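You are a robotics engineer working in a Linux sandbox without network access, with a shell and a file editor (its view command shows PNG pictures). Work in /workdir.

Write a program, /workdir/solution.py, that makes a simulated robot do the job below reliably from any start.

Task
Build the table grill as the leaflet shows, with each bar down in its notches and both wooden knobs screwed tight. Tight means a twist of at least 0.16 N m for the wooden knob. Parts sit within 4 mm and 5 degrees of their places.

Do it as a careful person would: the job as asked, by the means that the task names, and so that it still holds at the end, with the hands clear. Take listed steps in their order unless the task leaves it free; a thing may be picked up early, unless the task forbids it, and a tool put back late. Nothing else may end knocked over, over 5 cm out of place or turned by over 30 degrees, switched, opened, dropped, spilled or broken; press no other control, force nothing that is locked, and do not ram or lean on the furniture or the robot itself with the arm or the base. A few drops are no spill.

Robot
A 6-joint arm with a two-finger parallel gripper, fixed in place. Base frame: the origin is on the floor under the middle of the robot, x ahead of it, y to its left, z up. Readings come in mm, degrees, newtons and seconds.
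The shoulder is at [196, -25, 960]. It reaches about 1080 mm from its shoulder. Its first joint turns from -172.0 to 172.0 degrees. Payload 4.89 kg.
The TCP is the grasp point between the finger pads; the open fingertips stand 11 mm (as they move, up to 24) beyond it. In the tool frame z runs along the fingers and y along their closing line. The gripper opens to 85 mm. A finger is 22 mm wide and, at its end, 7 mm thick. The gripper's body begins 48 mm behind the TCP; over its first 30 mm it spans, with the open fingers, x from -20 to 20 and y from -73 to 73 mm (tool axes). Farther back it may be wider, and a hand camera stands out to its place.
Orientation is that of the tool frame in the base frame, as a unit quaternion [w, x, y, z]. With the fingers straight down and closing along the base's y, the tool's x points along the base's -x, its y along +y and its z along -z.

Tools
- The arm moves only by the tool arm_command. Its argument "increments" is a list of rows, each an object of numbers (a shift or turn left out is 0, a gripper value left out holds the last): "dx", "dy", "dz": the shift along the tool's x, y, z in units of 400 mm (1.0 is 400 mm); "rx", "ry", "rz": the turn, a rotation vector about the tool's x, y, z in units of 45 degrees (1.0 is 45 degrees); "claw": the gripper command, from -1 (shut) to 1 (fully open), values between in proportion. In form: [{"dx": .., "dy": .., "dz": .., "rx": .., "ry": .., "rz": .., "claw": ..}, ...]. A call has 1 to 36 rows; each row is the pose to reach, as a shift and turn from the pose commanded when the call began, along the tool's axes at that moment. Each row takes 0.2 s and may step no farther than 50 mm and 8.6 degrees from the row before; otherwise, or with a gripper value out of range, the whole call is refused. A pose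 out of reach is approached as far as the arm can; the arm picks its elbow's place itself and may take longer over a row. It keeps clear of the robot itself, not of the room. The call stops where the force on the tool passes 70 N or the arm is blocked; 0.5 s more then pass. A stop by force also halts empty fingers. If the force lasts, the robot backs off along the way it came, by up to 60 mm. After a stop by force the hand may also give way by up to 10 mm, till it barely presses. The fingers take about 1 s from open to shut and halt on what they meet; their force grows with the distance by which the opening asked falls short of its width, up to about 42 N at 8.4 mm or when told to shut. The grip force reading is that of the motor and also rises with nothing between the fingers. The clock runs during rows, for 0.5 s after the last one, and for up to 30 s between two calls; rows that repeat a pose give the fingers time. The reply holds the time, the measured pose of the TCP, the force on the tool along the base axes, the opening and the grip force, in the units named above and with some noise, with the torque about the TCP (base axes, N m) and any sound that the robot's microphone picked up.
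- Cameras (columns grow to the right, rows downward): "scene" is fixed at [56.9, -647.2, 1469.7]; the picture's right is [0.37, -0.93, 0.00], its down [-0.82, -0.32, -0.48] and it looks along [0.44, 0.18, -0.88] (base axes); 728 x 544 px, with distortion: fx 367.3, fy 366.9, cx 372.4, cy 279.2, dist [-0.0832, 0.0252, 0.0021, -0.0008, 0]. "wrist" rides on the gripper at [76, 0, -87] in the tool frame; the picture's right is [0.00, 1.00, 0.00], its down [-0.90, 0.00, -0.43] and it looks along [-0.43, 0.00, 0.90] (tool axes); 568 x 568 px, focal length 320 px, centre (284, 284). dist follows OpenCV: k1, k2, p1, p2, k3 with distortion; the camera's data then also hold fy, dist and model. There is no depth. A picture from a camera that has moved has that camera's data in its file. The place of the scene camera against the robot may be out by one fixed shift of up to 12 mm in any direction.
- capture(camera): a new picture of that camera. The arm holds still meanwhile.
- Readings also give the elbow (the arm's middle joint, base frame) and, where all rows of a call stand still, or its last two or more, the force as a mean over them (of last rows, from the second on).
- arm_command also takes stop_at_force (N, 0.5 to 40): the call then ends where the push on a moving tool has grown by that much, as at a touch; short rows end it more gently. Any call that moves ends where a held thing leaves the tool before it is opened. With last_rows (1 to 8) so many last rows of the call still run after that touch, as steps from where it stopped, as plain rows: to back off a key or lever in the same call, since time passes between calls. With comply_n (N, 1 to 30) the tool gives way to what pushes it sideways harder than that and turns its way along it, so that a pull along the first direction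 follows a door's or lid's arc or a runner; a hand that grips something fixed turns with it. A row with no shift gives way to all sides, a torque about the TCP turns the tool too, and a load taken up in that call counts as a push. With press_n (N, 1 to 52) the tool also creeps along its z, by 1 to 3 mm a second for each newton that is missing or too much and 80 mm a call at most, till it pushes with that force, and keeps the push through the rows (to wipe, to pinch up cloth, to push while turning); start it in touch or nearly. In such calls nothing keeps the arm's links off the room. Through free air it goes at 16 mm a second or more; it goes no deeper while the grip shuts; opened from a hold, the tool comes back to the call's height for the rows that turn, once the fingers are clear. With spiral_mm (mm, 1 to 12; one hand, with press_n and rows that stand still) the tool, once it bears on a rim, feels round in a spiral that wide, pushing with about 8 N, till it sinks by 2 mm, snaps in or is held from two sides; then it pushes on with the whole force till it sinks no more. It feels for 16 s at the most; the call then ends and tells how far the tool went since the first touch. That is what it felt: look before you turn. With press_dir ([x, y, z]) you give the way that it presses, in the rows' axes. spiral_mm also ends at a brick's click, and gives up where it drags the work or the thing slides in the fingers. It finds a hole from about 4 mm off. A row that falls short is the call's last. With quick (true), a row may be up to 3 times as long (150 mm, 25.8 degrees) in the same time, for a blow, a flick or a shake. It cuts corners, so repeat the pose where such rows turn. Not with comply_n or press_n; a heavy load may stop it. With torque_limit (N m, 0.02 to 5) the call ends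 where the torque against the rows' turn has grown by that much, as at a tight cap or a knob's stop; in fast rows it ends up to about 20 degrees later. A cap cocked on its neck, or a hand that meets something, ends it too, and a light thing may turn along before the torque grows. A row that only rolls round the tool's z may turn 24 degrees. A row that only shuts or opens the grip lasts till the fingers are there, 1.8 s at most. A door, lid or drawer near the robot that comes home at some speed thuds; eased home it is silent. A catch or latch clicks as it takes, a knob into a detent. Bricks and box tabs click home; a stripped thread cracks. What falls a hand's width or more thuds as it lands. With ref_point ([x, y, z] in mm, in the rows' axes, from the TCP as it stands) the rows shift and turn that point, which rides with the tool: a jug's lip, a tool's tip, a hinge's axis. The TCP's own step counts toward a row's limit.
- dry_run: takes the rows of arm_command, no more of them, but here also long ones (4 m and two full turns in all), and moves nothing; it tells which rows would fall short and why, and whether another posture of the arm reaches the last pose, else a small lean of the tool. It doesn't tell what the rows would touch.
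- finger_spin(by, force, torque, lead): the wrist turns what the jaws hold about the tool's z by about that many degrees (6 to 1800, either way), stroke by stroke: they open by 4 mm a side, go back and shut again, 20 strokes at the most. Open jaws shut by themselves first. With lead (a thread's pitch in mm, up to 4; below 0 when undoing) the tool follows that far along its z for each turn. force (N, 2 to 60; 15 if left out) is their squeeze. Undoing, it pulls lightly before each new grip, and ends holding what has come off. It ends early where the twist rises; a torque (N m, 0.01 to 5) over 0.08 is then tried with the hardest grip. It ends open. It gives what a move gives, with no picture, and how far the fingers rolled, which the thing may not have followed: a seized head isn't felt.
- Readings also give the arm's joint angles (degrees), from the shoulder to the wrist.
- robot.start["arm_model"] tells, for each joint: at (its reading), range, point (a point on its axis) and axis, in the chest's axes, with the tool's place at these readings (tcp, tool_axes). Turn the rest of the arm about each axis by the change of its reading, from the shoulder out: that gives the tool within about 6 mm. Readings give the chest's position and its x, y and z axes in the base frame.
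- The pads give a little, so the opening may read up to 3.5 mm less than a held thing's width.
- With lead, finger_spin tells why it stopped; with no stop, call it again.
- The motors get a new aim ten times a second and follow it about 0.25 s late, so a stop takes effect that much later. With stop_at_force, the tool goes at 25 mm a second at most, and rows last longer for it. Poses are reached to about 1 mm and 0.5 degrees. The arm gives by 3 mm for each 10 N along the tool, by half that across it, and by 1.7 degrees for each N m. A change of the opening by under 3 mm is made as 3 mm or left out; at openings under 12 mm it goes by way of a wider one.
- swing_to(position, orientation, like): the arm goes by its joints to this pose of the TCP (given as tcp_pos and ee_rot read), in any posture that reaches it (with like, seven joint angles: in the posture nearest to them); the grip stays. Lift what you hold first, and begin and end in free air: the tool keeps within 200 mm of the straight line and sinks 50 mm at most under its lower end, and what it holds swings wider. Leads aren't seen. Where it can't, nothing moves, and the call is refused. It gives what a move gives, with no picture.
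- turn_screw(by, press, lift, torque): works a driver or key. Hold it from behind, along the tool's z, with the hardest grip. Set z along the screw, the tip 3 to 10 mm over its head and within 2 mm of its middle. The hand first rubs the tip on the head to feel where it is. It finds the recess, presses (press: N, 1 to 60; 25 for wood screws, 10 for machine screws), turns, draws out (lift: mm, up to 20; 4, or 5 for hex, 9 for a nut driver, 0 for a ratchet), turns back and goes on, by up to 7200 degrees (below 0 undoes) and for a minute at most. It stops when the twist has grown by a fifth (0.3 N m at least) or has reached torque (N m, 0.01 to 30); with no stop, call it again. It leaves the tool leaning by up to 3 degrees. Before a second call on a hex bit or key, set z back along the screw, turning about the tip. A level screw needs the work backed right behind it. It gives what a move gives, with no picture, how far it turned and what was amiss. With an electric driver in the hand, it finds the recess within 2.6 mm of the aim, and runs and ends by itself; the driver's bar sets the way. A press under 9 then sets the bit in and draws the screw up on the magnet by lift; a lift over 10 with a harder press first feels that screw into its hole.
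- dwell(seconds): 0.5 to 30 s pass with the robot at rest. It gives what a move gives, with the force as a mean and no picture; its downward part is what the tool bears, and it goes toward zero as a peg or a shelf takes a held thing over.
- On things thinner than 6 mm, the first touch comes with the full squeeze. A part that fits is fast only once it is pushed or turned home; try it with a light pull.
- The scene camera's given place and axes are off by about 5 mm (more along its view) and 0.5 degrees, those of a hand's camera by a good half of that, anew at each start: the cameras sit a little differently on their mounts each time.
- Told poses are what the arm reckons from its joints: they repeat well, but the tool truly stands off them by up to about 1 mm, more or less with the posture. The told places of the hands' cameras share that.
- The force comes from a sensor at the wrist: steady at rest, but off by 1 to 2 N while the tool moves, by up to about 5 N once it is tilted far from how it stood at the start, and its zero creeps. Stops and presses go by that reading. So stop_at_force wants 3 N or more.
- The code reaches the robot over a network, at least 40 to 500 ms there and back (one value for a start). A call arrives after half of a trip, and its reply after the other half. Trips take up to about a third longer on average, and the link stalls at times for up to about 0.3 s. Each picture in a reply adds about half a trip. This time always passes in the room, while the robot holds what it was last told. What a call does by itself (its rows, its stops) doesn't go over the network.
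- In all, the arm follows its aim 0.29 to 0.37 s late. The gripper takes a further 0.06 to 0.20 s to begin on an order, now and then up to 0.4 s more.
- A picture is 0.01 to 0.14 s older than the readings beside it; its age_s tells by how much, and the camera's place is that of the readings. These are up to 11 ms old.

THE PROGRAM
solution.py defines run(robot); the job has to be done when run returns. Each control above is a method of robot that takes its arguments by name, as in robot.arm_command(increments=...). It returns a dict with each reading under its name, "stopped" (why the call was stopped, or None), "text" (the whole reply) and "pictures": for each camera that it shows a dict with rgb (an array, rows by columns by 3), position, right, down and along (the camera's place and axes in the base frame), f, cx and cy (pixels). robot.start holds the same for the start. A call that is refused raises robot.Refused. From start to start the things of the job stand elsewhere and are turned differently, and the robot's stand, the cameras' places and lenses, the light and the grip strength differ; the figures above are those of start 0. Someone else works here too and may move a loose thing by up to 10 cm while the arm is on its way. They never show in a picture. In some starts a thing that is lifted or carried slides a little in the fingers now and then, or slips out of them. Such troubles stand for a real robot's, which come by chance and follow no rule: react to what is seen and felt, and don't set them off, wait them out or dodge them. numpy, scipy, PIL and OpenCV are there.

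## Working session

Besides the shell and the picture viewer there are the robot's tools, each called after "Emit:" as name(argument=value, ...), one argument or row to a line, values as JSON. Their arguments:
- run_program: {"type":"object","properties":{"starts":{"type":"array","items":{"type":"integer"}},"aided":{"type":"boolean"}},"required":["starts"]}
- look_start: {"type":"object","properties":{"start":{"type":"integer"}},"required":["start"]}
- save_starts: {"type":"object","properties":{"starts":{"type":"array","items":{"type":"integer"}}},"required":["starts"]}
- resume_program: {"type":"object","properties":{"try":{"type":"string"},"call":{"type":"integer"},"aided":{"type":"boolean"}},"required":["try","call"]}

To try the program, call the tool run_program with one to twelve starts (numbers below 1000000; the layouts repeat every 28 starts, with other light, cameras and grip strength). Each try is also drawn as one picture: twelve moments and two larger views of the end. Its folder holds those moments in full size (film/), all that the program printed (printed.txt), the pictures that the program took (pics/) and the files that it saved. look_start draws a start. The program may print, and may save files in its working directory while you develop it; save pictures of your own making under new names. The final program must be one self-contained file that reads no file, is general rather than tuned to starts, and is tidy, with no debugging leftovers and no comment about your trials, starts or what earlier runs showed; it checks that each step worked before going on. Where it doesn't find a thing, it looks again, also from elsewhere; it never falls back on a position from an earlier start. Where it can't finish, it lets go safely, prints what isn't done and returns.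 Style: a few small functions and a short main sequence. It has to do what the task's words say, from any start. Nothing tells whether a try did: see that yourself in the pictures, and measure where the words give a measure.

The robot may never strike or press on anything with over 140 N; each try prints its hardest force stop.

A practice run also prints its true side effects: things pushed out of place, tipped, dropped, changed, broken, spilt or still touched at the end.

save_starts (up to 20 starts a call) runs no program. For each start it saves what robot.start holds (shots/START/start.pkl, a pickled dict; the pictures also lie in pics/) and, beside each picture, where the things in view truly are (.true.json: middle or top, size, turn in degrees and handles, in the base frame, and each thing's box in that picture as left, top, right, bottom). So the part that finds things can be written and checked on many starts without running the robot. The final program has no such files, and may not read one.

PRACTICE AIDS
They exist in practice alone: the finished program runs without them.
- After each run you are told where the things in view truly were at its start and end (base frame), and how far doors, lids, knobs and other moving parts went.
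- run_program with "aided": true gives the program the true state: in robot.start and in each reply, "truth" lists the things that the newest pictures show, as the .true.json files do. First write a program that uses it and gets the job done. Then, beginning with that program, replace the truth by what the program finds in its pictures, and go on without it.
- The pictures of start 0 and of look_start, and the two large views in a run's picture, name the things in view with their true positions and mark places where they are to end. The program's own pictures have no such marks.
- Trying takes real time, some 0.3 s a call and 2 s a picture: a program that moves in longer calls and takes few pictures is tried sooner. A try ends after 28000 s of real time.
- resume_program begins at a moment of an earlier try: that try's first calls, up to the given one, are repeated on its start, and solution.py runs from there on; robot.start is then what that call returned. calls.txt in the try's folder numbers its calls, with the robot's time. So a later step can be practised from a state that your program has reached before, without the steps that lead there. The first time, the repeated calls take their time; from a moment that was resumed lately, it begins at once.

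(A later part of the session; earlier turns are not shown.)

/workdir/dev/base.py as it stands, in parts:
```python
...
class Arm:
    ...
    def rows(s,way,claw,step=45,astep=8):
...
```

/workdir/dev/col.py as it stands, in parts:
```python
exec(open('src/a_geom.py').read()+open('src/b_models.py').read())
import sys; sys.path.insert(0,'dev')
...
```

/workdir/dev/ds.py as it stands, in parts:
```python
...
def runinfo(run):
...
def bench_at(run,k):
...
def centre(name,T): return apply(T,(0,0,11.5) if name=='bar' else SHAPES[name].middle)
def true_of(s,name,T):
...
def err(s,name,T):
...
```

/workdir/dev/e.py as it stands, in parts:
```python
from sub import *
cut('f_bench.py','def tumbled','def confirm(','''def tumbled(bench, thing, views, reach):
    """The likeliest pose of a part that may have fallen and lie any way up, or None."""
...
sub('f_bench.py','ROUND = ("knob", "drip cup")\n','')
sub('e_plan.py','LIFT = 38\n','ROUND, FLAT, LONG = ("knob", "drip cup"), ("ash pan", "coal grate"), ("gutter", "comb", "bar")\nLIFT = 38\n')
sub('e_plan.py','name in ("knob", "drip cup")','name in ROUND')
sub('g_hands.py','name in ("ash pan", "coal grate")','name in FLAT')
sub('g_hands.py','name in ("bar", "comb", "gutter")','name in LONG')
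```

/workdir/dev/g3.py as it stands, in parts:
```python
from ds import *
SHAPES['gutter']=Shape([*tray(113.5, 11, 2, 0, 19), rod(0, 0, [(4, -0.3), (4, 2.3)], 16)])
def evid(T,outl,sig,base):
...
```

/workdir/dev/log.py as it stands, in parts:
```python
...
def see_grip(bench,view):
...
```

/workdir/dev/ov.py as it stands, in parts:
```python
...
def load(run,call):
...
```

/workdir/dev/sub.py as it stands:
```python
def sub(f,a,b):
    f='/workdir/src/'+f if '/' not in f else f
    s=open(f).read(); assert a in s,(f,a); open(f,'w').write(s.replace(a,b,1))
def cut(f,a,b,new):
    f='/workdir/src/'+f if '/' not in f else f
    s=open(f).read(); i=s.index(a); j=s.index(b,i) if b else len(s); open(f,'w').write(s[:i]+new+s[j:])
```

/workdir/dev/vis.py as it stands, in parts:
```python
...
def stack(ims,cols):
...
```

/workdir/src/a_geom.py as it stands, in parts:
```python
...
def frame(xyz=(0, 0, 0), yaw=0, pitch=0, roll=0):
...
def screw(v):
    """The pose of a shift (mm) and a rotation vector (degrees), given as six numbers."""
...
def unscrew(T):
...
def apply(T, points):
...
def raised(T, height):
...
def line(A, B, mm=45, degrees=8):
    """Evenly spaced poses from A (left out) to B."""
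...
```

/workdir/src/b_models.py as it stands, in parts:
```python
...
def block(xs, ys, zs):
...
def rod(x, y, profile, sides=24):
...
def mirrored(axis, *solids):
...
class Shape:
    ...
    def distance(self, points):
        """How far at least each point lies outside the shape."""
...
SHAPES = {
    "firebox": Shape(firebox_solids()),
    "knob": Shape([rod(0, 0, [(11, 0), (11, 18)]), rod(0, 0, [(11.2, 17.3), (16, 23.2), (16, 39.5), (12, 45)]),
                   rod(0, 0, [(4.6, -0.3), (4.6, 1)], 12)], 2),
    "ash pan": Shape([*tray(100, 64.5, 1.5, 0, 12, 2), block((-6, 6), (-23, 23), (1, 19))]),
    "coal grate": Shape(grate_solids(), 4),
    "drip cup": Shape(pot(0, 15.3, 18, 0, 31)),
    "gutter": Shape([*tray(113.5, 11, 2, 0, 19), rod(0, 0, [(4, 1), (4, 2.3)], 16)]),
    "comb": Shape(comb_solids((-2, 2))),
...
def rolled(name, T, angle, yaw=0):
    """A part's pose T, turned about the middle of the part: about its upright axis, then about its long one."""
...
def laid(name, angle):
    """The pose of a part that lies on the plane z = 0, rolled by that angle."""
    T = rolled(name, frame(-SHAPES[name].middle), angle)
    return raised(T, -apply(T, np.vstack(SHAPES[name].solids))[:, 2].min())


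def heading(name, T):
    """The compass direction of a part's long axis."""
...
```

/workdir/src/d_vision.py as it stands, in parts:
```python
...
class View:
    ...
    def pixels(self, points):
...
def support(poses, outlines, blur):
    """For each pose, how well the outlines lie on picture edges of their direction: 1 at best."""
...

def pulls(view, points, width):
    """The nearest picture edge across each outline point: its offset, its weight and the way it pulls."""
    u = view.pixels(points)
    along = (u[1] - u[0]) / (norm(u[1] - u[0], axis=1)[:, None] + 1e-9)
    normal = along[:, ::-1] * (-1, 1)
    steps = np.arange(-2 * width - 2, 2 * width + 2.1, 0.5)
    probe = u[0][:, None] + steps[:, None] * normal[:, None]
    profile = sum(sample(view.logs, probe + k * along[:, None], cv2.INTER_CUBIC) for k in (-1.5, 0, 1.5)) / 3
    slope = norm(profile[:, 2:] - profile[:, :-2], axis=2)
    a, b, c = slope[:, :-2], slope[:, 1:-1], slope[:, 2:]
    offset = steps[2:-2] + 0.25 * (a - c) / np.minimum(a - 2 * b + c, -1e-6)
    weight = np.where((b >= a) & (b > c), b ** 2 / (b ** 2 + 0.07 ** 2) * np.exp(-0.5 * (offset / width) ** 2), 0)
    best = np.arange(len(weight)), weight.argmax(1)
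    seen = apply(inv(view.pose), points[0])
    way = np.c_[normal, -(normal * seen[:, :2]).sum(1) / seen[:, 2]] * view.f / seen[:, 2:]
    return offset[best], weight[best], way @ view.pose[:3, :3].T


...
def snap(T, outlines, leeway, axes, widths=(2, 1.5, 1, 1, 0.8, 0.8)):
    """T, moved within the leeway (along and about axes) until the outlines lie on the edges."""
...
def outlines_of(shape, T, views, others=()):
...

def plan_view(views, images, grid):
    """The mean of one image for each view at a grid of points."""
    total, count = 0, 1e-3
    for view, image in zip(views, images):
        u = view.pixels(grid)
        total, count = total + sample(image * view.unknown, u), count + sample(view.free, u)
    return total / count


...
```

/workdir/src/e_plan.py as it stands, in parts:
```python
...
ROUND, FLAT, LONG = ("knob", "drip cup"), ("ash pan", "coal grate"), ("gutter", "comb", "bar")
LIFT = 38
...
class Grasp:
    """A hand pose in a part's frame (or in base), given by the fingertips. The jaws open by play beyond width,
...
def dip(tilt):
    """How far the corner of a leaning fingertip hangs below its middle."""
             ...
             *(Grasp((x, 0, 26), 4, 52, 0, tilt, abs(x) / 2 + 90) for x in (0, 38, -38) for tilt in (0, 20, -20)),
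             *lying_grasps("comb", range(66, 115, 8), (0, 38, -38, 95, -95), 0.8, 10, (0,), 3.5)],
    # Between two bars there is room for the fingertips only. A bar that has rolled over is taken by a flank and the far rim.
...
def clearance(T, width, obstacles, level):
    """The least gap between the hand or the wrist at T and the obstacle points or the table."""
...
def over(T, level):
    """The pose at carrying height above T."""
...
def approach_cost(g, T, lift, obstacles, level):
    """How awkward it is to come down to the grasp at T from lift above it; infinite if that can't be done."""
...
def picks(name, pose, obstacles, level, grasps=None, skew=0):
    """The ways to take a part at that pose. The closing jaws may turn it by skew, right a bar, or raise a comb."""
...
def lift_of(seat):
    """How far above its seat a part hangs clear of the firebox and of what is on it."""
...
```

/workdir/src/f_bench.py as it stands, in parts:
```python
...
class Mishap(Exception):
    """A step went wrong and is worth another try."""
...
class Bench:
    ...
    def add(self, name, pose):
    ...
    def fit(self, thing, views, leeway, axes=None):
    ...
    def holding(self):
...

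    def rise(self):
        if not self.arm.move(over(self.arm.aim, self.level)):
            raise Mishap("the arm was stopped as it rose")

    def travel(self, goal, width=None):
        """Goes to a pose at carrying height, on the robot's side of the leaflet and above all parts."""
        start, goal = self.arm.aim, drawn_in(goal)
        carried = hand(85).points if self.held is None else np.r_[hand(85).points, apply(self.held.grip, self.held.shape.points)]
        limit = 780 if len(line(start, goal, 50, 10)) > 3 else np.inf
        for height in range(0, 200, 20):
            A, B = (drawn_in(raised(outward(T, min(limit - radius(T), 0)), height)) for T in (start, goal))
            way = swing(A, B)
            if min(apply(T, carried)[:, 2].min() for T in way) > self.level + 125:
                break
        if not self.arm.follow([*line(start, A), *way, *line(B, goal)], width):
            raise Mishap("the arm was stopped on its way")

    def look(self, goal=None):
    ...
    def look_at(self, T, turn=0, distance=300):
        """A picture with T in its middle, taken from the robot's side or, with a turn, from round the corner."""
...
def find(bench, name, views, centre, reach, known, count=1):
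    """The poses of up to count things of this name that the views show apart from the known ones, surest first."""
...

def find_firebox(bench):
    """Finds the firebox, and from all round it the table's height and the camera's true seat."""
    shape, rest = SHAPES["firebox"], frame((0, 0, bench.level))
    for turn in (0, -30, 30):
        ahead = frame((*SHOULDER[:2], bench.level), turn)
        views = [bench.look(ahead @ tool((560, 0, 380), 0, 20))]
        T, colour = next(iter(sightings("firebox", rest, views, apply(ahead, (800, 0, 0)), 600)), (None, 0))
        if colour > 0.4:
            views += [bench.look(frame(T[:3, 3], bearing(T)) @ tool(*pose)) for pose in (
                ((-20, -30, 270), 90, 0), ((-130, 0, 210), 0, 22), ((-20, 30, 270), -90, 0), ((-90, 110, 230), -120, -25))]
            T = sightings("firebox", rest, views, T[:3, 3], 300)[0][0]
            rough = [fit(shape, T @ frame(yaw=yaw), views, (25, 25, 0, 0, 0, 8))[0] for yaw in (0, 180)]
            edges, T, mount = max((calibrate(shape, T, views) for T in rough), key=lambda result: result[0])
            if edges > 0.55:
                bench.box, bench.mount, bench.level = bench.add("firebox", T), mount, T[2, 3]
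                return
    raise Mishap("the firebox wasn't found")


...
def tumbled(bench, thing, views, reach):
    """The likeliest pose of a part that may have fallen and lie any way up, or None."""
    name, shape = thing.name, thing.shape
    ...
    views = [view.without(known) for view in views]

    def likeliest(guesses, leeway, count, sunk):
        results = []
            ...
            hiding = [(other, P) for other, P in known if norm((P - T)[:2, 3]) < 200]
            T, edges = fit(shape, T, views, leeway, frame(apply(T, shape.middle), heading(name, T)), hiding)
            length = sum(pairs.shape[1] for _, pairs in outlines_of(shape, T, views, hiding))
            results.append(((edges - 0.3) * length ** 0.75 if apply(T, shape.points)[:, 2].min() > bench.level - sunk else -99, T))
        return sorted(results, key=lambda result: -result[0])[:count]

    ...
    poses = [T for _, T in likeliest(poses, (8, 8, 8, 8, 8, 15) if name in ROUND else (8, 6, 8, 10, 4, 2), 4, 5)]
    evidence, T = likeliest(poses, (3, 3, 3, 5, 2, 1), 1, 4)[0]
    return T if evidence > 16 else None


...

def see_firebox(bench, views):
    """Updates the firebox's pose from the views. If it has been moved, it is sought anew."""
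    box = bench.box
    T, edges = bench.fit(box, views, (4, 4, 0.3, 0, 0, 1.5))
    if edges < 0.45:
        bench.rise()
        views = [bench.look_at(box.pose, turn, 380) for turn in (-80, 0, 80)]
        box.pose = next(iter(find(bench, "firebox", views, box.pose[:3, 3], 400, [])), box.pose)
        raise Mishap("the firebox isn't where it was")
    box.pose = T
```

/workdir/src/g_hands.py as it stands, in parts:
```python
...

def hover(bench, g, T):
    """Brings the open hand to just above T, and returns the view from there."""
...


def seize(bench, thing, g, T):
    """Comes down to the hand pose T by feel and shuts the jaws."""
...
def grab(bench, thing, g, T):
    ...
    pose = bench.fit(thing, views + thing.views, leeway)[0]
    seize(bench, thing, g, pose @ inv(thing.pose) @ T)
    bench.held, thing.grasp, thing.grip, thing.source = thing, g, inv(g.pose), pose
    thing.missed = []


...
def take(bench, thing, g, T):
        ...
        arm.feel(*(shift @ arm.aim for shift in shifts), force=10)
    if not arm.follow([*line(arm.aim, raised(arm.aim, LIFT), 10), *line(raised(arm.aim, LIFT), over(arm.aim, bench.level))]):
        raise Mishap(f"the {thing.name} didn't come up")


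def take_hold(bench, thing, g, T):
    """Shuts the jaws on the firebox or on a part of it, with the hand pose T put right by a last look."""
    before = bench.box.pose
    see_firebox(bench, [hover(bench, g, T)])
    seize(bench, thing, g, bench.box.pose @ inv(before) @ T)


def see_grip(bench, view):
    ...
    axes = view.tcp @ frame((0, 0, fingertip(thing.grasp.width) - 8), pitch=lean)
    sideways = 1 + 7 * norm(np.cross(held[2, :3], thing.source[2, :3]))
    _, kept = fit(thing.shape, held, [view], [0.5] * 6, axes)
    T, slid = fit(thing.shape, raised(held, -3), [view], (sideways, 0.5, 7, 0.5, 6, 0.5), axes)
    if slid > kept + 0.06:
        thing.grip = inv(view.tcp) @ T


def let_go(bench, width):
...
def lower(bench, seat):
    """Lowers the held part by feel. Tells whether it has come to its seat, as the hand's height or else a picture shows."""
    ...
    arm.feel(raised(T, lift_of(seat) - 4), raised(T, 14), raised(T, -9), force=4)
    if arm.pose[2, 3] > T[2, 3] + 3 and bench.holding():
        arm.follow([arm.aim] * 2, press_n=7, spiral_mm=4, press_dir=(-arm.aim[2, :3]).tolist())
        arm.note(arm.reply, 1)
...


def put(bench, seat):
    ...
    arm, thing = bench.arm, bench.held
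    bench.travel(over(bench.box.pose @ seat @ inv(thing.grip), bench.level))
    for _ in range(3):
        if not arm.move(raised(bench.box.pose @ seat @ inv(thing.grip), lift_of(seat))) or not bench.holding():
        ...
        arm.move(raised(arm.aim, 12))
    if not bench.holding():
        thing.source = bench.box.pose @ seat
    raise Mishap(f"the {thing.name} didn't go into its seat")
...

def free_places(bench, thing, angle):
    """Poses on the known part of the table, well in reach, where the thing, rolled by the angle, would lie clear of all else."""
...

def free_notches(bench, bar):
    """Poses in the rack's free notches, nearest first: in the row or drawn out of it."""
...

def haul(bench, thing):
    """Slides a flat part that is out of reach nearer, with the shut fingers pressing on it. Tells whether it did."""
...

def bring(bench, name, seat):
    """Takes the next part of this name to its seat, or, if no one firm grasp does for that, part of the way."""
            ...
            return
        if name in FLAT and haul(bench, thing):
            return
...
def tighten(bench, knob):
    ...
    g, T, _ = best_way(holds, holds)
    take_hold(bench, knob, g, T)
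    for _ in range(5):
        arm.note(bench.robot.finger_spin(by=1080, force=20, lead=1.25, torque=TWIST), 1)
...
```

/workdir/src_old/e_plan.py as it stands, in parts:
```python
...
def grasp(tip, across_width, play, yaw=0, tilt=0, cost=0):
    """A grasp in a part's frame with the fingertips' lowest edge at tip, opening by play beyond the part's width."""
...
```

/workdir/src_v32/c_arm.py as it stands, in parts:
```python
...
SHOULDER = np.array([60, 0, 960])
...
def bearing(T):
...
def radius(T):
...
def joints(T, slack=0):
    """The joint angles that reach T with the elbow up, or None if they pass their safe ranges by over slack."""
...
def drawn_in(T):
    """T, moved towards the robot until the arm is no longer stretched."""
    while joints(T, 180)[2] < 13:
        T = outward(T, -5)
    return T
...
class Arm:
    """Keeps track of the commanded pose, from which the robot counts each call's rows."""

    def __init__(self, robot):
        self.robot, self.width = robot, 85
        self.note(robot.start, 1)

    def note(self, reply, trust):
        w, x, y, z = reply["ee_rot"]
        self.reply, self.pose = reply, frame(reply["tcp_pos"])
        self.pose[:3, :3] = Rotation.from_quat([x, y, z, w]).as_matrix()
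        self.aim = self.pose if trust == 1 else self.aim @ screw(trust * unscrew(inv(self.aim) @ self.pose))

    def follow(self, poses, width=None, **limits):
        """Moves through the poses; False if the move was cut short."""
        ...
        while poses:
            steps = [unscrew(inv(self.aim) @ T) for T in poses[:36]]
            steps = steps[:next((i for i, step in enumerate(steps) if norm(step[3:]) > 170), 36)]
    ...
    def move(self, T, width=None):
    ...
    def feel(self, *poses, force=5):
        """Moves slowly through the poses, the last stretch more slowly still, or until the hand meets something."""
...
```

```bash
cd /workdir && export OMP_NUM_THREADS=1 OPENBLAS_NUM_THREADS=1 && cp -r src src_v36 && python3 - <<'E'
import sys; sys.path.insert(0,'dev')
from sub import *
sub('c_arm.py','''    """Keeps track of the commanded pose, from which the robot counts each call's rows."""

    def __init__(self, robot):
        self.robot, self.width = robot, 85
''','''    """Keeps track of the commanded pose, from which the robot counts each call's rows.
    Its poses are those of the jaws, which stand a little off the told TCP."""

    def __init__(self, robot):
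        self.robot, self.width, self.jaws = robot, 85, np.eye(4)
''')
sub('c_arm.py','''        self.reply, self.pose = reply, frame(reply["tcp_pos"])
        self.pose[:3, :3] = Rotation.from_quat([x, y, z, w]).as_matrix()
''','''        self.reply = reply
        self.pose = screw([*reply["tcp_pos"], *Rotation.from_quat([x, y, z, w]).as_rotvec(degrees=True)]) @ self.jaws
''')
sub('c_arm.py','unscrew(inv(self.aim) @ T) for T in poses[:36]','unscrew(self.jaws @ inv(self.aim) @ T @ inv(self.jaws)) for T in poses[:36]')
sub('d_vision.py','''def plan_view(''','''def jaws_seen(view):
    """Where the wide open jaws stand against the told TCP, by the edges of their pads."""
    corners = np.array([(-9.6, 42.3, -18), (-9.6, 42.3, 8.9), (9.6, 42.3, 8.9), (9.6, 50.6, 8.9), (9.6, 50.6, -25.9), (9.6, 42.3, -25.9)])
    edges = [(np.linspace(a, b, 14)[2:-2], (b - a) / norm(b - a)) for pad in mirrored(1, corners) for a, b in zip(pad, pad[1:])]
    pairs = np.hstack([[points, points + along] for points, along in edges])
    return unscrew(inv(view.tcp) @ snap(view.tcp, [(view, pairs)], (2, 2, 2, 0, 0, 0), view.tcp, (4, 3, 3, 2, 2, 1.5, 1, 1, 0.8)))


def plan_view(''')
sub('f_bench.py','''    """Finds the firebox, and from all round it the table's height and the camera's true seat."""''','''    """Finds the firebox, and from all round it the table's height and the true seats of the camera and the jaws."""''')
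sub('f_bench.py','''                bench.box, bench.mount, bench.level = bench.add("firebox", T), mount, T[2, 3]
                return
''','''                bench.box, bench.mount, bench.level = bench.add("firebox", T), mount, T[2, 3]
                return note_jaws(bench, views)
''')
sub('f_bench.py','''def find_firebox(bench):''','''def note_jaws(bench, views):
    arm = bench.arm
    for view in views:
        view.pose = view.told @ bench.mount
    shift = screw(np.clip(np.median([jaws_seen(view) for view in views], 0), -2, 2))
    arm.jaws, arm.aim, arm.pose, bench.camera = arm.jaws @ shift, arm.aim @ shift, arm.pose @ shift, inv(shift) @ bench.camera


def find_firebox(bench):''')
sub('g_hands.py','''    take_hold(bench, knob, g, T)
''','''    take_hold(bench, knob, g, T @ arm.jaws)
''')
E
cat > dev/h5.py <<'E'
from ds import *
np.set_printoptions(precision=1)
out={}
for st,(run,) in pickle.load(open('dev/calruns.pkl','rb')).items():
    S,F,_=runinfo(run); ks=[k for k in S if S[k]['box'] is None]; s1=next(S[k] for k in S if S[k]['box'] is not None)
    V=[view(run,k) for k in ks]
    for v in V: v.pose=v.told@s1['mount']
    J=np.array([jaws_seen(v)[:3] for v in V]); print(st,np.median(J,0),np.ptp(J,axis=0)); out[st]=np.median(J,0)
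pickle.dump(out,open('dev/jaws.pkl','wb'))
E
python3 dev/h5.py
```

```text
10 [ 0.6  1.  -0.5] [0.1 0.  0.3]
18 [-0.5  0.2  0.3] [0.1 0.1 0.1]
0 [ 1.1 -0.5  0.2] [0.2 0.1 0.2]
1 [-0.4 -1.4 -0.3] [0.1 0.  0.2]
12 [0.8 1.1 0.2] [0.1 0.  0.1]
16 [-1.6  1.1 -0. ] [0. 0. 0.]
22 [ 0.8 -1.3 -0.2] [0.1 0.  0.1]
5 [0.2 0.6 0.1] [0.1 0.  0.1]
6 [ 0.9  0.9 -0.9] [0.1 0.  0.1]
7 [-1.3 -0.9  0.4] [0.1 0.1 0.1]
14 [-1.7 -0.6  0.7] [0.  0.  0.1]
26 [-0.4 -1.5  0.4] [0.2 0.1 0.2]
2 [-1.9  0.6  0. ] [0. 0. 0.]
```

```bash
cd /workdir && export OMP_NUM_THREADS=1 OPENBLAS_NUM_THREADS=1 && sed -i 's/corners = np.array(\[(-9.6, 42.3, -18), (-9.6, 42.3, 8.9), (9.6, 42.3, 8.9), (9.6, 50.6, 8.9), (9.6, 50.6, -25.9), (9.6, 42.3, -25.9)\])/corners = np.array([(-9.8, 42.3, -18), (-9.8, 42.3, 8.9), (9.4, 42.3, 8.9), (9.4, 50.6, 8.9), (9.4, 50.6, -25.9), (9.4, 42.3, -25.9)])/' src/d_vision.py && cat > dev/h6.py <<'E'
from ds import *
from types import SimpleNamespace as NS
np.set_printoptions(precision=1)
JW=pickle.load(open('dev/jaws.pkl','rb')); W={'knob':32,'ash pan':12,'coal grate':14.4,'drip cup':36,'gutter':22,'comb':4,'bar':24.4}
tot=0
for run in sys.argv[1:]:
    S,F,log=runinfo(run); jw=JW[run.split('start')[1]]; prev=None
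    s1=next(S[k] for k in S if len(S[k]['things'])>8); b0=np.nanmedian([err(S[k],n,T) for k in list(S)[14:40] for n,T,seat,g in S[k]['things'] if n in('bar','comb','gutter','ash pan') and seat is None and g is None],0)
    for k,s in S.items():
        h=next((i for i,t in enumerate(s['things']) if t[3] is not None),None)
        if h is not None and k in F and prev is not None and all(t[3] is None for t in prev['things']):
            n,_,_,g=s['things'][h]; v=view(run,k); v.tcp=v.tcp@frame((0,jw[1],0))
            th=NS(shape=SHAPES[n],grip=g,grasp=NS(width=s['width']),source=prev['things'][h][1]); H=v.tcp@g
            see_grip(NS(held=th),v); e0=err(s,n,H)-b0; e1=err(s,n,v.tcp@th.grip)-b0; tot+=1
            if th.grip is not g or norm(e0)>2.5: print(run[9:],k,n,'true slide',e0,'left' if th.grip is not g else 'KEPT',e1,'BAD'*int(norm(e1)>2.5),flush=True)
        prev=s
print(tot)
E
python3 dev/h6.py 032_start1 032_start14 032_start16 032_start2 036_start22 036_start0 > /tmp/a.txt & python3 dev/h6.py 032_start26 032_start7 036_start7 024_start12 024_start6 024_start5 024_start22 024_start0 > /tmp/b.txt; wait; cat /tmp/a.txt /tmp/b.txt
```

```text
1 117 ash pan true slide [-1.2 -0.  -3.7] left [-0.3 -0.1 -0.5] 
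1 231 comb true slide [ 0.4  0.8 -0.2] left [ 0.6 -0.  -1.1] 
1 385 bar true slide [-1.6 -0.3 -5.5] KEPT [-1.6 -0.3 -5.5] BAD
14 87 knob true slide [-0.6 -0.3 -2.2] left [-0.7 -0.5  1.3] 
16 52 knob true slide [ 0.7 -0.5 -0.1] left [-1.1  0.8 -0.4] 
16 86 knob true slide [2.8 0.  0.1] left [ 0.5  0.7 -0. ] 
16 194 gutter true slide [-0.   1.  -0.9] left [0.1 0.2 0.9] 
16 216 comb true slide [ 1.3 -1.2  0.5] left [ 1.3 -0.6  1.6] 
2 40 knob true slide [0.4 1.6 4.3] left [-1.   3.   0.5] BAD
2 128 coal grate true slide [ 0.8 -0.9 -2.1] left [0.9 2.1 0.2] 
2 207 comb true slide [ 0.2 -0.4  1. ] left [0.  0.1 3.2] BAD
22 70 gutter true slide [-5.1  1.6  0.2] left [-5.3  0.8  3. ] BAD
22 112 gutter true slide [-5.3  1.  -1.7] left [-4.8  0.2  2.3] BAD
22 151 gutter true slide [-4.6  1.3 -1.3] KEPT [-4.6  1.3 -1.3] BAD
46
26 100 knob true slide [ 0.5 -0.2 -1.3] left [-1.4 -2.1 -0.5] BAD
7 226 comb true slide [ 0.4 -2.6  0.5] KEPT [ 0.4 -2.6  0.5] BAD
7 247 comb true slide [ 0.3 -2.3  0.3] left [ 0.1 -1.7  2.5] BAD
7 280 bar true slide [-0.7 -0.  -6.4] KEPT [-0.7 -0.  -6.4] BAD
7 404 bar true slide [ 0.1  0.4 -3.4] KEPT [ 0.1  0.4 -3.4] BAD
7 140 comb true slide [ 0.3 -2.1 -0. ] left [ 0.2 -1.6  1.1] 
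7 170 comb true slide [ 0.7 -2.6  0.9] left [ 0.8 -1.9  3.1] BAD
12 293 comb true slide [-0.4 -1.3  0.1] left [-0.1 -0.8  5.6] BAD
6 165 comb true slide [-0.1  3.3  0.4] KEPT [-0.1  3.3  0.4] BAD
5 70 knob true slide [0.3 0.5 1. ] left [-1.  -0.8 -0.2] 
22 234 comb true slide [ 0.8 -1.8  0.1] left [ 0.4 -0.5  2. ] 
93
```

```bash
cd /workdir && export OMP_NUM_THREADS=1 OPENBLAS_NUM_THREADS=1 && cat > dev/mv.py <<'E'
# usage: mv.py run name  -> the true places of that thing whenever they change
import pickle,sys
S=pickle.load(open(f'runs/{sys.argv[1]}/states.pkl','rb')); last=None
for k,s in S.items():
    L=sorted((tuple(t['centre']),t['yaw'],t['tilt']) for t in s['truth'] if sys.argv[2] in t['name'])
    if L and L!=last: print(k,*[f'{c[0]:.0f},{c[1]:.0f},{c[2]:.0f}/{y:.0f}/{t}' for c,y,t in L]); last=L
E
python3 dev/mv.py 036_start7 firebox; python3 dev/mv.py 036_start5 firebox;  python3 dev/mv.py 036_start22 firebox; grep -n -B3 -A12 "^10[0-9] .*comb" runs/036_start7/log.txt | sed -n 1,50p | cut -c1-150
```

```text
2 908,142,793/-90/0
39 889,137,793/-86/0
124 916,136,793/-89/0
175 916,136,793/-88/0
2 789,195,793/-91/0
87 797,193,793/-95/0
2 854,249,793/-99/0
39 853,240,793/-81/0
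112 852,240,793/-81/0
151 851,239,793/-81/0
56-106  368   fit firebox 2 4 0.70 [ 0.3 -0.4 -0.2 -0.   0.   0.1]  true[ -1.    1.9 -13. ] tilt0
57-106  368   fit gutter 2 0.7 0.85 [ 0.9  0.8 -0.1 -0.1  0.2 -0. ]  true[-0.5  2.  -0.9] tilt0
58-106  368   fit gutter 2 5 0.85 [ 0.9  0.9 -0.2 -0.1 -0.  -0. ]  true[-0.5  1.9 -0.8] tilt0
59:106  368 build_in comb 
60:109  373   fit comb 1 10 0.61 [ 0.2  0.1 -0.  -0.  -0.   0. ]  true[-0.7  2.  -0.8] tilt0
61:109  373   fit comb 1 12 0.58 [ 0.2  0.2 -0.  -0.  -0.  -0.1]  true[-0.8  1.3 -0.8] tilt0
62-109  373   fit stand 1 18 0.74 [ 0.4  0.2 -0.  -0.  -0.  -0.1]  
63:109  373 sight comb True true[-0.7  2.  -0.8] tilt0 cpu0
64-112  388   fit comb 1 4 0.90 [-0.   0.2  0.  -0.   0.   0. ]  true[-0.7  1.9 -0.8] tilt0
65-112  388   fit comb 2 4 0.79 [-0.   0.1 -0.  -0.   0.  -0. ]  true[-0.7  2.  -0.8] tilt0
66-113  393     arm_co stop_a=5 [762.1 152.3 812.9] F [ 0.8 -0.6  0.3] Mz 0.0 w 13.5 
67-114  395     arm_co [761.9 152.3 812.9] F [ 0.2 -0.8  0.3] Mz 0.0 w 3.9 
68-121  406     arm_co [814.3 152.1 904.6] F [ 1.   0.  -1.2] Mz -0.05 w 0.0 
69-121  406 !! MISHAP build_in dropped on purpose
70-121  406 build_in comb 
71-128  423   fit comb 3 12 0.67 [-1.  -0.1  0.  -0.  -0.   0.4]  true[-0.8  1.3 -0.8] tilt0
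72-128  423   fit stand 3 18 0.66 [-1.   0.2  0.  -0.  -0.   0.4]  
73-128  423 tumbled true[0.22.2-0.6]tilt90/91 cpu20
74-128  423 sight comb True true[ 0.2  2.2 -0.6] tilt90 cpu21
75-128  423 detour comb goals 84 found False cpu12
```

```bash
cd /workdir && export OMP_NUM_THREADS=1 OPENBLAS_NUM_THREADS=1 && python3 - <<'E'
import sys; sys.path.insert(0,'dev')
from sub import *
sub('b_models.py','rod(0, 0, [(4, 1), (4, 2.3)], 16)','rod(0, 0, [(4, -0.3), (4, 2.3)], 16)')
sub('b_models.py','''    return raised(T, -apply(T, np.vstack(SHAPES[name].solids))[:, 2].min())''','''    return raised(T, -apply(T, np.vstack(SHAPES[name].solids))[:, 2].min())''')
sub('d_vision.py','''def pulls(''','''def evidence(T, outlines):
    """How much picture edge the outlines at T account for. Edges that nearly coincide in a picture share the credit."""
    total = 0
    for view, (points, ahead) in outlines:
        u = view.pixels(apply(T, points))
        steps = (ahead - points) / np.exp(-cdist(u, u, "sqeuclidean") / 8).sum(1)[:, None] ** 0.7
        total += (support(T[None], [(view, np.stack([points, points + steps]))], 0)[0] - 0.35) * norm(steps, axis=1).sum()
    return total


def pulls(''')
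sub('f_bench.py','''            T, edges = fit(shape, T, views, leeway, frame(apply(T, shape.middle), heading(name, T)), hiding)
            length = sum(pairs.shape[1] for _, pairs in outlines_of(shape, T, views, hiding))
            results.append(((edges - 0.3) * length ** 0.75 if apply(T, shape.points)[:, 2].min() > bench.level - sunk else -99, T))
''','''            T, _ = fit(shape, T, views, leeway, frame(apply(T, shape.middle), heading(name, T)), hiding)
            afloat = apply(T, shape.points)[:, 2].min() > bench.level - sunk
            results.append((evidence(T, outlines_of(shape, T, views, hiding)) if afloat else -np.inf, T))
''')
sub('f_bench.py','''    evidence, T = likeliest(poses, (3, 3, 3, 5, 2, 1), 1, 4)[0]
    return T if evidence > 16 else None''','''    best, T = likeliest(poses, (3, 3, 3, 5, 2, 1), 1, 4)[0]
    print('EV %.0f'%best,end=' ')
    return T if best > 16 else None''')
E
cat > dev/dt2.py <<'E'
from ds import *
# tumbled finder on recorded sights: run:last_capture:name
for a in sys.argv[1:]:
    run,last,n=a.split(':'); last=int(last); S=runinfo(run)[0]; ks=[k for k in S if k<=last][-3:]; nxt=min(k for k in S if k>last)
    b=bench_at(run,ks[-1]); b2=bench_at(run,nxt); cen=apply(view(run,ks[0]).pose,(0,0,300))
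    i=min((i for i,t in enumerate(b.things) if t.name.split()[-1]==n),key=lambda i:norm((b.things[i].pose[:3,3]-cen)[:2])); t=b.things[i]
    for o,o2 in zip(b.things,b2.things):
        if o is not t: o.pose=o2.pose
    t0=time.time(); print(a,end=' '); T=tumbled(b,t,[view(run,k) for k in ks],330)
    if T is None: print('none'); continue
    tr=[x for k in ks if (x:=true_of(S[k],t.name,T))]
    print(f'tilt{np.degrees(np.arccos(T[2,2]*.9999)):.0f}',(np.array(tr[0]['centre'])-centre(t.name,T),tr[0]['tilt']) if tr else '',f'{time.time()-t0:.0f}s',flush=True)
E
grep -n "tumbled" runs/036_start5/log.txt | head -8;  grep -n "tumbled" runs/036_start7/log.txt runs/036_start0/log.txt| cut -c1-100
(python3 dev/dt.py knob,cup,pan,grate > /tmp/a.txt 2>&1 &  python3 dev/dt.py gutter,comb,bar > /tmp/b.txt 2>&1; wait); paste - - < /tmp/a.txt | tr -s ' '; paste - - < /tmp/b.txt | tr -s ' '
```

```text
13: 50  144 tumbled true[0.40.1-0.7]tilt0/1 cpu15
49: 91  271 tumbled true[0.5-0.5-0.]tilt97/98 cpu22
64:111  352 tumbled none cpu13
67:129  395 tumbled none cpu22
68:147  449 tumbled true[297.884.6-101.1]tilt0/164 cpu25
69:153  494 tumbled none cpu13
92:185  599 tumbled none cpu12
95:203  644 tumbled true[-192.4758.2-24.1]tilt97/177 cpu18
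runs/036_start7/log.txt:20: 61  168 tumbled true[0.11.8-0.5]tilt0/1 cpu16
runs/036_start7/log.txt:31: 74  228 tumbled true[-0.81.6-0.4]tilt0/2 cpu14
runs/036_start7/log.txt:38: 84  276 tumbled true[0.12.-1.]tilt0/1 cpu14
runs/036_start7/log.txt:39: 90  305 tumbled true[-0.2.-0.4]tilt0/2 cpu15
runs/036_start7/log.txt:73:128  423 tumbled true[0.22.2-0.6]tilt90/91 cpu20
runs/036_start7/log.txt:100:160  536 tumbled true[-1.1.5-0.8]tilt0/1 cpu17
runs/036_start0/log.txt:13: 50  128 tumbled true[-0.53.1-0.7]tilt0/82 cpu15
runs/036_start0/log.txt:25: 64  187 tumbled true[0.81.-0.2]tilt0/3 cpu15
runs/036_start0/log.txt:59:102  295 tumbled true[0.61.70.4]tilt0/1 cpu22
runs/036_start0/log.txt:134:172  488 tumbled true[1.81.1-0.2]tilt0/3 cpu13
runs/036_start0/log.txt:184:221  590 tumbled true[1.91.6-0.3]tilt50/52 cpu11
0 drip cup EV 165 	 e1.00 tilt91 (array([ 1.1, 1.2, -1.2]), 90) 8s
5 drip cup EV 290 	 e1.00 tilt1 (array([-0. , -0.7, -0.3]), 0) 7s
5 knob EV 100 	 e1.00 tilt90 (array([ 1. , -0.3, -0.1]), 90) 8s
12 drip cup EV 267 	 e1.00 tilt1 (array([ 0.8, -1.6, -1.6]), 0) 7s
12 knob EV 172 	 e1.00 tilt178 10s
22 drip cup EV 202 	 e1.00 tilt1 (array([ 0.3, 0.6, -2.1]), 0) 9s
22 knob EV 118 	 e1.00 tilt90 (array([ 0.8, 0.2, -1.4]), 90) 9s
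0 gutter EV 391 	 e1.00 tilt71 (array([-1. , 3. , -1.8]), 90) 17s
0 comb EV 248 	 e1.00 tilt99 (array([ 1.3, 0.3, -0.5]), 97) 26s
0 bar EV 166 	 e1.00 tilt18 (array([2. , 0.7, 0.2]), 18) 9s
0 bar EV 194 	 e1.00 tilt1 (array([ 1.4, 0.9, -0.7]), 0) 12s
0 comb EV 221 	 e1.00 tilt1 (array([ 0.3, 0.8, -0. ]), 0) 22s
5 gutter EV 378 	 e1.00 tilt3 (array([ 0.1, -0.5, 0.6]), 0) 15s
5 comb EV 289 	 e1.00 tilt113 (array([ 0.5, -0.9, -0.4]), 112) 24s
5 bar EV 234 	 e1.00 tilt14 (array([ 0.4, -0.3, -0.4]), 13) 16s
5 bar EV 198 	 e1.00 tilt13 (array([ 0.5, -0.5, 0.5]), 13) 13s
5 comb EV 169 	 e1.00 tilt98 (array([ 0.9, -0.8, -0.4]), 96) 22s
12 gutter EV 386 	 e1.00 tilt90 16s
12 comb EV 288 	 e1.00 tilt108 20s
12 bar EV 207 	 e1.00 tilt1 13s
12 bar EV 167 	 e1.00 tilt1 10s
12 comb EV 13 	 e0.00 tilt1 15s
22 gutter EV 413 	 e1.00 tilt1 (array([ 0.6, 1. , -1.2]), 0) 16s
22 comb EV 93 	 e1.00 tilt34 (array([ 0.6, 0.7, -1.5]), 34) 19s
22 bar EV 163 	 e1.00 tilt18 (array([ 0.6, 0.5, -0.8]), 18) 14s
```

```bash
cd /workdir && export OMP_NUM_THREADS=1 OPENBLAS_NUM_THREADS=1 && (python3 dev/dt2.py 036_start0:50:gutter 036_start22:88:gutter 036_start22:130:gutter 036_start22:169:gutter 036_start0:221:bar 036_start0:172:bar 036_start7:128:comb > /tmp/a.txt 2>&1 &  python3 dev/dt2.py 036_start5:91:comb 036_start5:111:comb 036_start5:153:comb 036_start5:185:comb 036_start7:160:comb 036_start0:102:comb > /tmp/b.txt 2>&1; wait); cat /tmp/a.txt /tmp/b.txt; python3 dev/dt.py gutter 033_start0
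```

```text
036_start0:50:gutter EV 370 tilt1 (array([ 1.1,  1.4, -0.4]), 0) 15s
036_start22:88:gutter EV 299 tilt3 (array([ 1.6, -0.6, -1.7]), 3) 19s
036_start22:130:gutter EV 289 tilt3 (array([ 0.5,  0. , -0.4]), 3) 19s
036_start22:169:gutter EV 292 tilt3 (array([ 0.5,  0.2, -0.5]), 3) 19s
036_start0:221:bar EV 183 tilt52 (array([ 1.9,  1.6, -0.3]), 50) 11s
036_start0:172:bar EV 266 tilt1 (array([ 1.6,  0.8, -0.2]), 0) 11s
036_start7:128:comb EV 147 tilt91 (array([ 0.2,  2.2, -0.6]), 90) 17s
036_start5:91:comb EV 228 tilt98 (array([ 0.4, -0.5,  0.1]), 97) 20s
036_start5:111:comb EV -4 none
036_start5:153:comb EV 0 none
036_start5:185:comb EV -27 none
036_start7:160:comb EV 148 tilt1 (array([-0.9,  1.5, -0.9]), 0) 17s
036_start0:102:comb EV 346 tilt1 (array([0.6, 1.7, 0.4]), 0) 21s
0 gutter EV 391 
     e1.00 tilt71 (array([-1. ,  3. , -1.8]), 90) 15s
```

View /workdir/dev/t_gutter.png

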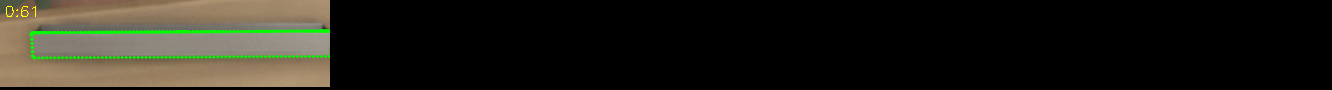

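```bash
cd /workdir && export OMP_NUM_THREADS=1 OPENBLAS_NUM_THREADS=1 && python3 - <<'E'
import sys; sys.path.insert(0,'dev')
from sub import *
sub('f_bench.py','''    best, T = likeliest(poses, (3, 3, 3, 5, 2, 1), 1, 4)[0]
    print('EV %.0f'%best,end=' ')
    return T if best > 16 else None''','''    best, T = likeliest([rolled(name, T, angle) for T in poses for angle in (0, 14, -14)], (3, 3, 3, 5, 2, 1), 1, 4)[0]
    return T if best > 45 else None''')
cut('f_bench.py','def see_firebox(',None,'''def see_firebox(bench, views):
    """Updates the firebox's pose from the views, and tells whether it was about where it had been. If not, it is sought anew."""
    box = bench.box
    box.pose, edges = bench.fit(box, views, (4, 4, 0.3, 0, 0, 1.5))
    if edges < 0.45:
        bench.rise()
        views = [bench.look_at(box.pose, turn, 380) for turn in (-80, 0, 80)]
        box.pose = next(iter(find(bench, "firebox", views, box.pose[:3, 3], 400, [])), box.pose)
    return edges >= 0.45
''')
sub('e_plan.py','(0, 38, -38, 95, -95), 0.8','(0, 38, -38), 0.8')
sub('g_hands.py','''    seize(bench, thing, g, pose @ inv(thing.pose) @ T)
    bench.held, thing.grasp, thing.grip, thing.source = thing, g, inv(g.pose), pose
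    thing.missed = []
''','''    T = pose @ inv(thing.pose) @ T
    seize(bench, thing, g, T)
    bench.held, thing.grasp, thing.source, thing.missed = thing, g, pose, []
    thing.grip = in_pads(inv(bench.arm.pose) @ T) @ inv(g.pose)
''')
sub('g_hands.py','''def hover(''','''def in_pads(T):
    """The share of a small move of the hand that lies in the plane of its pads."""
    return screw(unscrew(T) * (1, 0, 1, 0, 1, 0))


def hover(''')
sub('g_hands.py','''    if not arm.follow([*line(arm.aim, raised(arm.aim, LIFT), 10), *line(raised(arm.aim, LIFT), over(arm.aim, bench.level))]):
''','''    up = raised(arm.aim, LIFT)
    if not (bench.holding() and arm.follow([*line(arm.aim, up, 10), *line(up, over(up, bench.level))]) and bench.holding()):
''')
sub('g_hands.py','''    see_firebox(bench, [hover(bench, g, T)])
''','''    if not see_firebox(bench, [hover(bench, g, T)]):
        raise Mishap("the firebox has moved")
''')
sub('g_hands.py','''    sideways = 1 + 7 * norm(np.cross(held[2, :3], thing.source[2, :3]))
    _, kept = fit(thing.shape, held, [view], [0.5] * 6, axes)
    T, slid = fit(thing.shape, raised(held, -3), [view], (sideways, 0.5, 7, 0.5, 6, 0.5), axes)
    if slid > kept + 0.06:
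        thing.grip = inv(view.tcp) @ T
''','''    sideways = 8 * norm(np.cross(held[2, :3], thing.source[2, :3]))
    _, kept = fit(thing.shape, held, [view], [0.5] * 6, axes)
    T, slid = fit(thing.shape, raised(held, -3), [view], (sideways, 0.3, 7, 0.3, 6, 0.3), axes)
    if slid > kept + 0.06:
        thing.grip = inv(view.tcp) @ axes @ in_pads(inv(axes) @ T @ inv(held) @ axes) @ inv(axes) @ held
''')
sub('g_hands.py','''    if arm.pose[2, 3] > T[2, 3] + 3 and bench.holding():
''','''    if arm.pose[2, 3] > min(T[2, 3], (bench.box.pose @ seat @ thing.grasp.pose)[2, 3] + 1) + 3 and bench.holding():
''')
cut('g_hands.py','''    bench.travel(over(bench.box.pose @ seat @ inv(thing.grip), bench.level))
    for _ in range(3):''','''    if not bench.holding():
        thing.source = bench.box''','''    hang = raised(seat, lift_of(seat))
    for _ in range(3):
        if arm.aim[2, 3] > (bench.box.pose @ hang @ inv(thing.grip))[2, 3] + 10 or bench.box.moved:
            bench.travel(over(bench.box.pose @ hang @ inv(thing.grip), bench.level))
''')
E
sed -n '/^def put/,/^def set_down/p' src/g_hands.py
```

```text
def put(bench, seat):
    """Brings the held part into its seat by sight and feel, and lets go once it is all the way down."""
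    arm, thing = bench.arm, bench.held
    hang = raised(seat, lift_of(seat))
    for _ in range(3):
        if arm.aim[2, 3] > (bench.box.pose @ hang @ inv(thing.grip))[2, 3] + 10 or bench.box.moved:
            bench.travel(over(bench.box.pose @ hang @ inv(thing.grip), bench.level))
    if not bench.holding():
        thing.source = bench.box.pose @ seat
    raise Mishap(f"the {thing.name} didn't go into its seat")


def set_down(bench, place):
```

```bash
cd /workdir && export OMP_NUM_THREADS=1 OPENBLAS_NUM_THREADS=1 && python3 - <<'E'
import sys; sys.path.insert(0,'dev')
from sub import *
cut('g_hands.py','    hang = raised(seat, lift_of(seat))','    if not bench.holding():\n        thing.source = bench.box','''    for _ in range(3):
        T = raised(bench.box.pose @ seat @ inv(thing.grip), lift_of(seat))
        bench.travel(over(T, bench.level))
        if not arm.move(T) or not bench.holding():
            break
        view = bench.look()
        see_grip(bench, view)
        if see_firebox(bench, [view]) and lower(bench, seat) and bench.holding():
            return let_go(bench, thing.grasp.opening)
        bench.rise()
''')
cut('g_hands.py','    up = raised(arm.aim, LIFT)\n    if not (bench.holding()','def take_hold','''    bench.rise()
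    if not bench.holding():
        raise Mishap(f"the {thing.name} didn't come up")


''')
cut('f_bench.py','    def rise(self):','    def travel','''    def rise(self):
        """Goes up to carrying height: first straight up, and gently with a load."""
        start, top = self.arm.aim, over(self.arm.aim, self.level)
        clear = drawn_in(raised(start, min(LIFT, top[2, 3] - start[2, 3])))
        if not self.arm.follow([*line(start, clear, 10 if self.held else 45), *line(clear, top)]):
            raise Mishap("the hand was stopped, or lost its load, as it rose")

''')
sub('f_bench.py','"the arm was stopped on its way"','"the hand was stopped, or lost its load, on its way"')
cut('g_hands.py','def free_places(','def free_notches','''def astray(bench, thing, T):
    """How far the thing at T would reach beyond the ground on which parts have been seen, and so perhaps the table's edge."""
    rim = ConvexHull(bench.ground).equations
    return (apply(T, thing.shape.points[::15])[:, :2] @ rim[:, :2].T + rim[:, 2]).max()


def free_places(bench, thing, angle):
    """Poses on the known part of the table, well in reach, where the thing, rolled by the angle, would lie clear of all else."""
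    taken, rest, found = bench.obstacles(thing)[::3, :2], raised(laid(thing.name, angle), bench.level), []
    for step, out, yaw in product(range(-45, 46, 3), range(560, 861, 30), range(0, 360, 45)):
        T = frame((*SHOULDER[:2], 0), bearing(bench.box.pose) + step) @ frame((out, 0, 0), yaw) @ rest
        points, beyond = apply(T, thing.shape.points[::15])[:, :2], astray(bench, thing, T)
        if beyond < 0.3 * np.ptp(points, axis=0).min() and (room := cdist(points, taken).min()) > 15:
            found.append((norm(T[:2, 3] - thing.pose[:2, 3]) / 10 - min(room, 70) + 2 * max(beyond, 0), T))
    return [T for _, T in sorted(found, key=lambda place: place[0])[:40]]


''')
cut('g_hands.py','def haul(','def bring','''def free_slides(bench, thing, obstacles):
    """Level shifts that keep a part on the table and clear of all that it doesn't touch already, those towards the robot first."""
    shape, shifts = thing.shape, []
    gaps = shape.distance(apply(inv(thing.pose), obstacles))
    points, limit = obstacles[(gaps < 200)], min(np.sort(gaps)[3] - 2, 3)
    for yaw in range(0, 360, 15):
        for length in range(10, 200, 10):
            shift = frame(apply(frame(yaw=heading(thing.name, thing.pose) + yaw), (length, 0, 0)))
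            T = shift @ thing.pose
            if (shape.distance(apply(inv(T), points)) < limit).any() or astray(bench, thing, T) > max(astray(bench, thing, thing.pose), 25):
                break
            if length % 30 == 10 and length > 10:
                shifts.append((length + 2 * radius(T), shift))
    return [shift for _, shift in sorted(shifts, key=lambda entry: entry[0])]


def haul(bench, thing):
    """Slides a flat part to where it can be grasped, with the shut fingers pressing on it. Tells whether it did."""
    arm, obstacles, level, middle = bench.arm, bench.obstacles(thing), bench.level, thing.shape.middle
    spots = middle + np.maximum(thing.shape.points.max(0) - middle - 14, 0) * block((-1, -0.5, 0, 0.5, 1), (-1, 0, 1), (0,))
    presses = [Grasp((x, y, level + 4 + dip(tilt)), 0, 0, bearing(thing.pose) + yaw, tilt)
               for x, y, _ in np.unique(apply(thing.pose, spots), axis=0) for yaw, tilt in ((0, 0), (90, 0), (-90, 0), (0, 42))]
    handle = apply(thing.pose, thing.shape.points[thing.shape.points[:, 2] > 14]) if thing.name in FLAT else obstacles[:0]
    presses = [g for g in presses if approach_cost(g, g.pose, LIFT, np.r_[obstacles, handle], level) < np.inf]
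    for shift in free_slides(bench, thing, obstacles)[:20]:
        clear = [g for g in presses if all(clearance(T, 0, obstacles, level) > 1 for T in line(g.pose, shift @ g.pose, 15))]
        if clear and picks(thing.name, shift @ thing.pose, obstacles, level):
            offsets = [g.pose[:3, 3] - apply(thing.pose, middle) for g in clear]
            g = clear[np.argmin([5 * abs(np.cross(offset, shift[:3, 3])[2]) - offset @ shift[:3, 3] for offset in offsets])]
            hover(bench, g, g.pose)
            arm.feel(raised(g.pose, 25), raised(g.pose, -8))
            arm.follow(line(arm.aim, shift @ arm.aim, 6), press_n=12, press_dir=(-arm.aim[2, :3]).tolist())
            arm.note(arm.reply, 1)
            arm.move(raised(arm.aim, 25))
            thing.pose = thing.source = shift @ thing.pose
            return True
    return False


''')
sub('g_hands.py','''        if name in FLAT and haul(bench, thing):''','''        if (name in FLAT or name == "comb") and thing.pose[2, 3] < bench.level + 25 and haul(bench, thing):''')
E
cat > dev/k1.py <<'E'
from ds import *
from types import SimpleNamespace as NS
class Stop(Exception): pass
def hover(b,g,T): print('  press at',T[:3,3],'lean %.0f'%np.degrees(np.arccos(-T[2,2]*.99999)))
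for a in sys.argv[1:]:
    run,k,n=a.split(':'); b=bench_at(run,int(k)); t=min((t for t in b.things if t.name.split()[-1]==n and t.seat is None),key=lambda t:t.pose[2,2])
    b.arm=NS(aim=np.eye(4),feel=lambda *a:0,follow=lambda *a,**k:0,note=lambda *a:0,reply=0,move=lambda *a:0); P=t.pose; t0=time.time()
    print(a,centre(t.name,P),len(picks(t.name,P,b.obstacles(t),b.level)),len(free_slides(b,t,b.obstacles(t))),haul(b,t),(t.pose-P)[:3,3],f'{time.time()-t0:.0f}s',flush=True)
E
python3 - <<'E'
import pickle
for r in ('036_start7','036_start5','032_start14'): print(r,[k for k in pickle.load(open(f'/workdir/runs/{r}/states.pkl','rb')) if 90<k<150])
E
```

```text
036_start7 [93, 99, 103, 106, 109, 112, 124, 126, 128, 130, 133, 140, 143, 145, 147]
036_start5 [91, 94, 107, 109, 111, 113, 115, 117, 119, 121, 123, 125, 127, 129, 131, 133, 135, 137, 139, 141, 143, 145, 147, 149]
032_start14 [92, 96, 106, 109, 112, 115, 121, 126, 129, 132, 135, 138, 140, 142, 145]
```

```bash
cd /workdir && export OMP_NUM_THREADS=1 OPENBLAS_NUM_THREADS=1 && python3 dev/k1.py 036_start7:181:comb 036_start5:94:comb 032_start14:145:grate; cat dev/sim.py
```

```text
Still running in the background as job /tmp/bash_jobs.1000/9f9994c977cb (pid 7426).
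```

```bash
cat /tmp/bash_jobs.1000/9f9994c977cb/stdout /tmp/bash_jobs.1000/9f9994c977cb/stderr; kill -- -$(cat /tmp/bash_jobs.1000/9f9994c977cb/pid)
```

```text
(no output)
```

```bash
cd /workdir && export OMP_NUM_THREADS=1 OPENBLAS_NUM_THREADS=1 && timeout 100 python3 -X faulthandler -c "
import faulthandler,sys; faulthandler.dump_traceback_later(40,exit=True); sys.argv=['k','036_start7:181:comb']; sys.path.insert(0,'dev'); exec(open('dev/k1.py').read())" 2>&1 | head -12; uptime; ps aux --sort=-%cpu | head -4 | cut -c1-200
```

```text
Timeout (0:00:40)!
Thread 0x00007f8386cf0780 (most recent call first):
  File "<string>", line 264 in joints
  File "<string>", line 275 in drawn_in
  File "<string>", line 823 in <genexpr>
  File "<string>", line 823 in travel
  File "<string>", line 1052 in hover
  File "<string>", line 1299 in haul
  File "<string>", line 8 in <module>
  File "<string>", line 2 in <module>
 09:29:39 up  7:38,  0 users,  load average: 0.92, 1.00, 1.00
USER       PID %CPU %MEM    VSZ   RSS TTY      STAT START   TIME COMMAND
root      2562  0.3  0.0      0     0 ?        I    02:44   1:30 [kdamond.0]
root         1  0.3  0.3  66240 13604 ?        S<Ll 01:51   1:29 /process_api --firecracker-init --addr 0.0.0.0:2024 --max-ws-buffer-size 32768 --block-local-connections --log-vsock-port 5002 --contro
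```

```bash
cd /workdir && export OMP_NUM_THREADS=1 OPENBLAS_NUM_THREADS=1 && python3 - <<'E'
import sys; sys.path.insert(0,'dev')
from sub import *
sub('c_arm.py','''    while joints(T, 180)[2] < 13:
''','''    while joints(T, 180)[2] < 13 and radius(T) > 400:
''')
sub('/workdir/dev/k1.py','for a in sys.argv','import lib; lib.hover=hover\nfor a in sys.argv')
E
timeout 300 python3 dev/k1.py 036_start7:181:comb 036_start5:94:comb 032_start14:145:grate
```

```text
  press at [785.2 147.6 779.4] lean 42
036_start7:181:comb [800.8 150.8 752.6] 0 62 True [   2. -130.    0.] 28s
  press at [655.9 317.5 777.5] lean 0
036_start5:94:comb [666.5 262.5 755. ] 0 68 True [ 2.8 39.9  0. ] 20s
  press at [920.8 567.5 779.2] lean 42
032_start14:145:grate [993.8 614.7 761.4] 0 56 True [-161.2 -100.6    0. ] 1s
```

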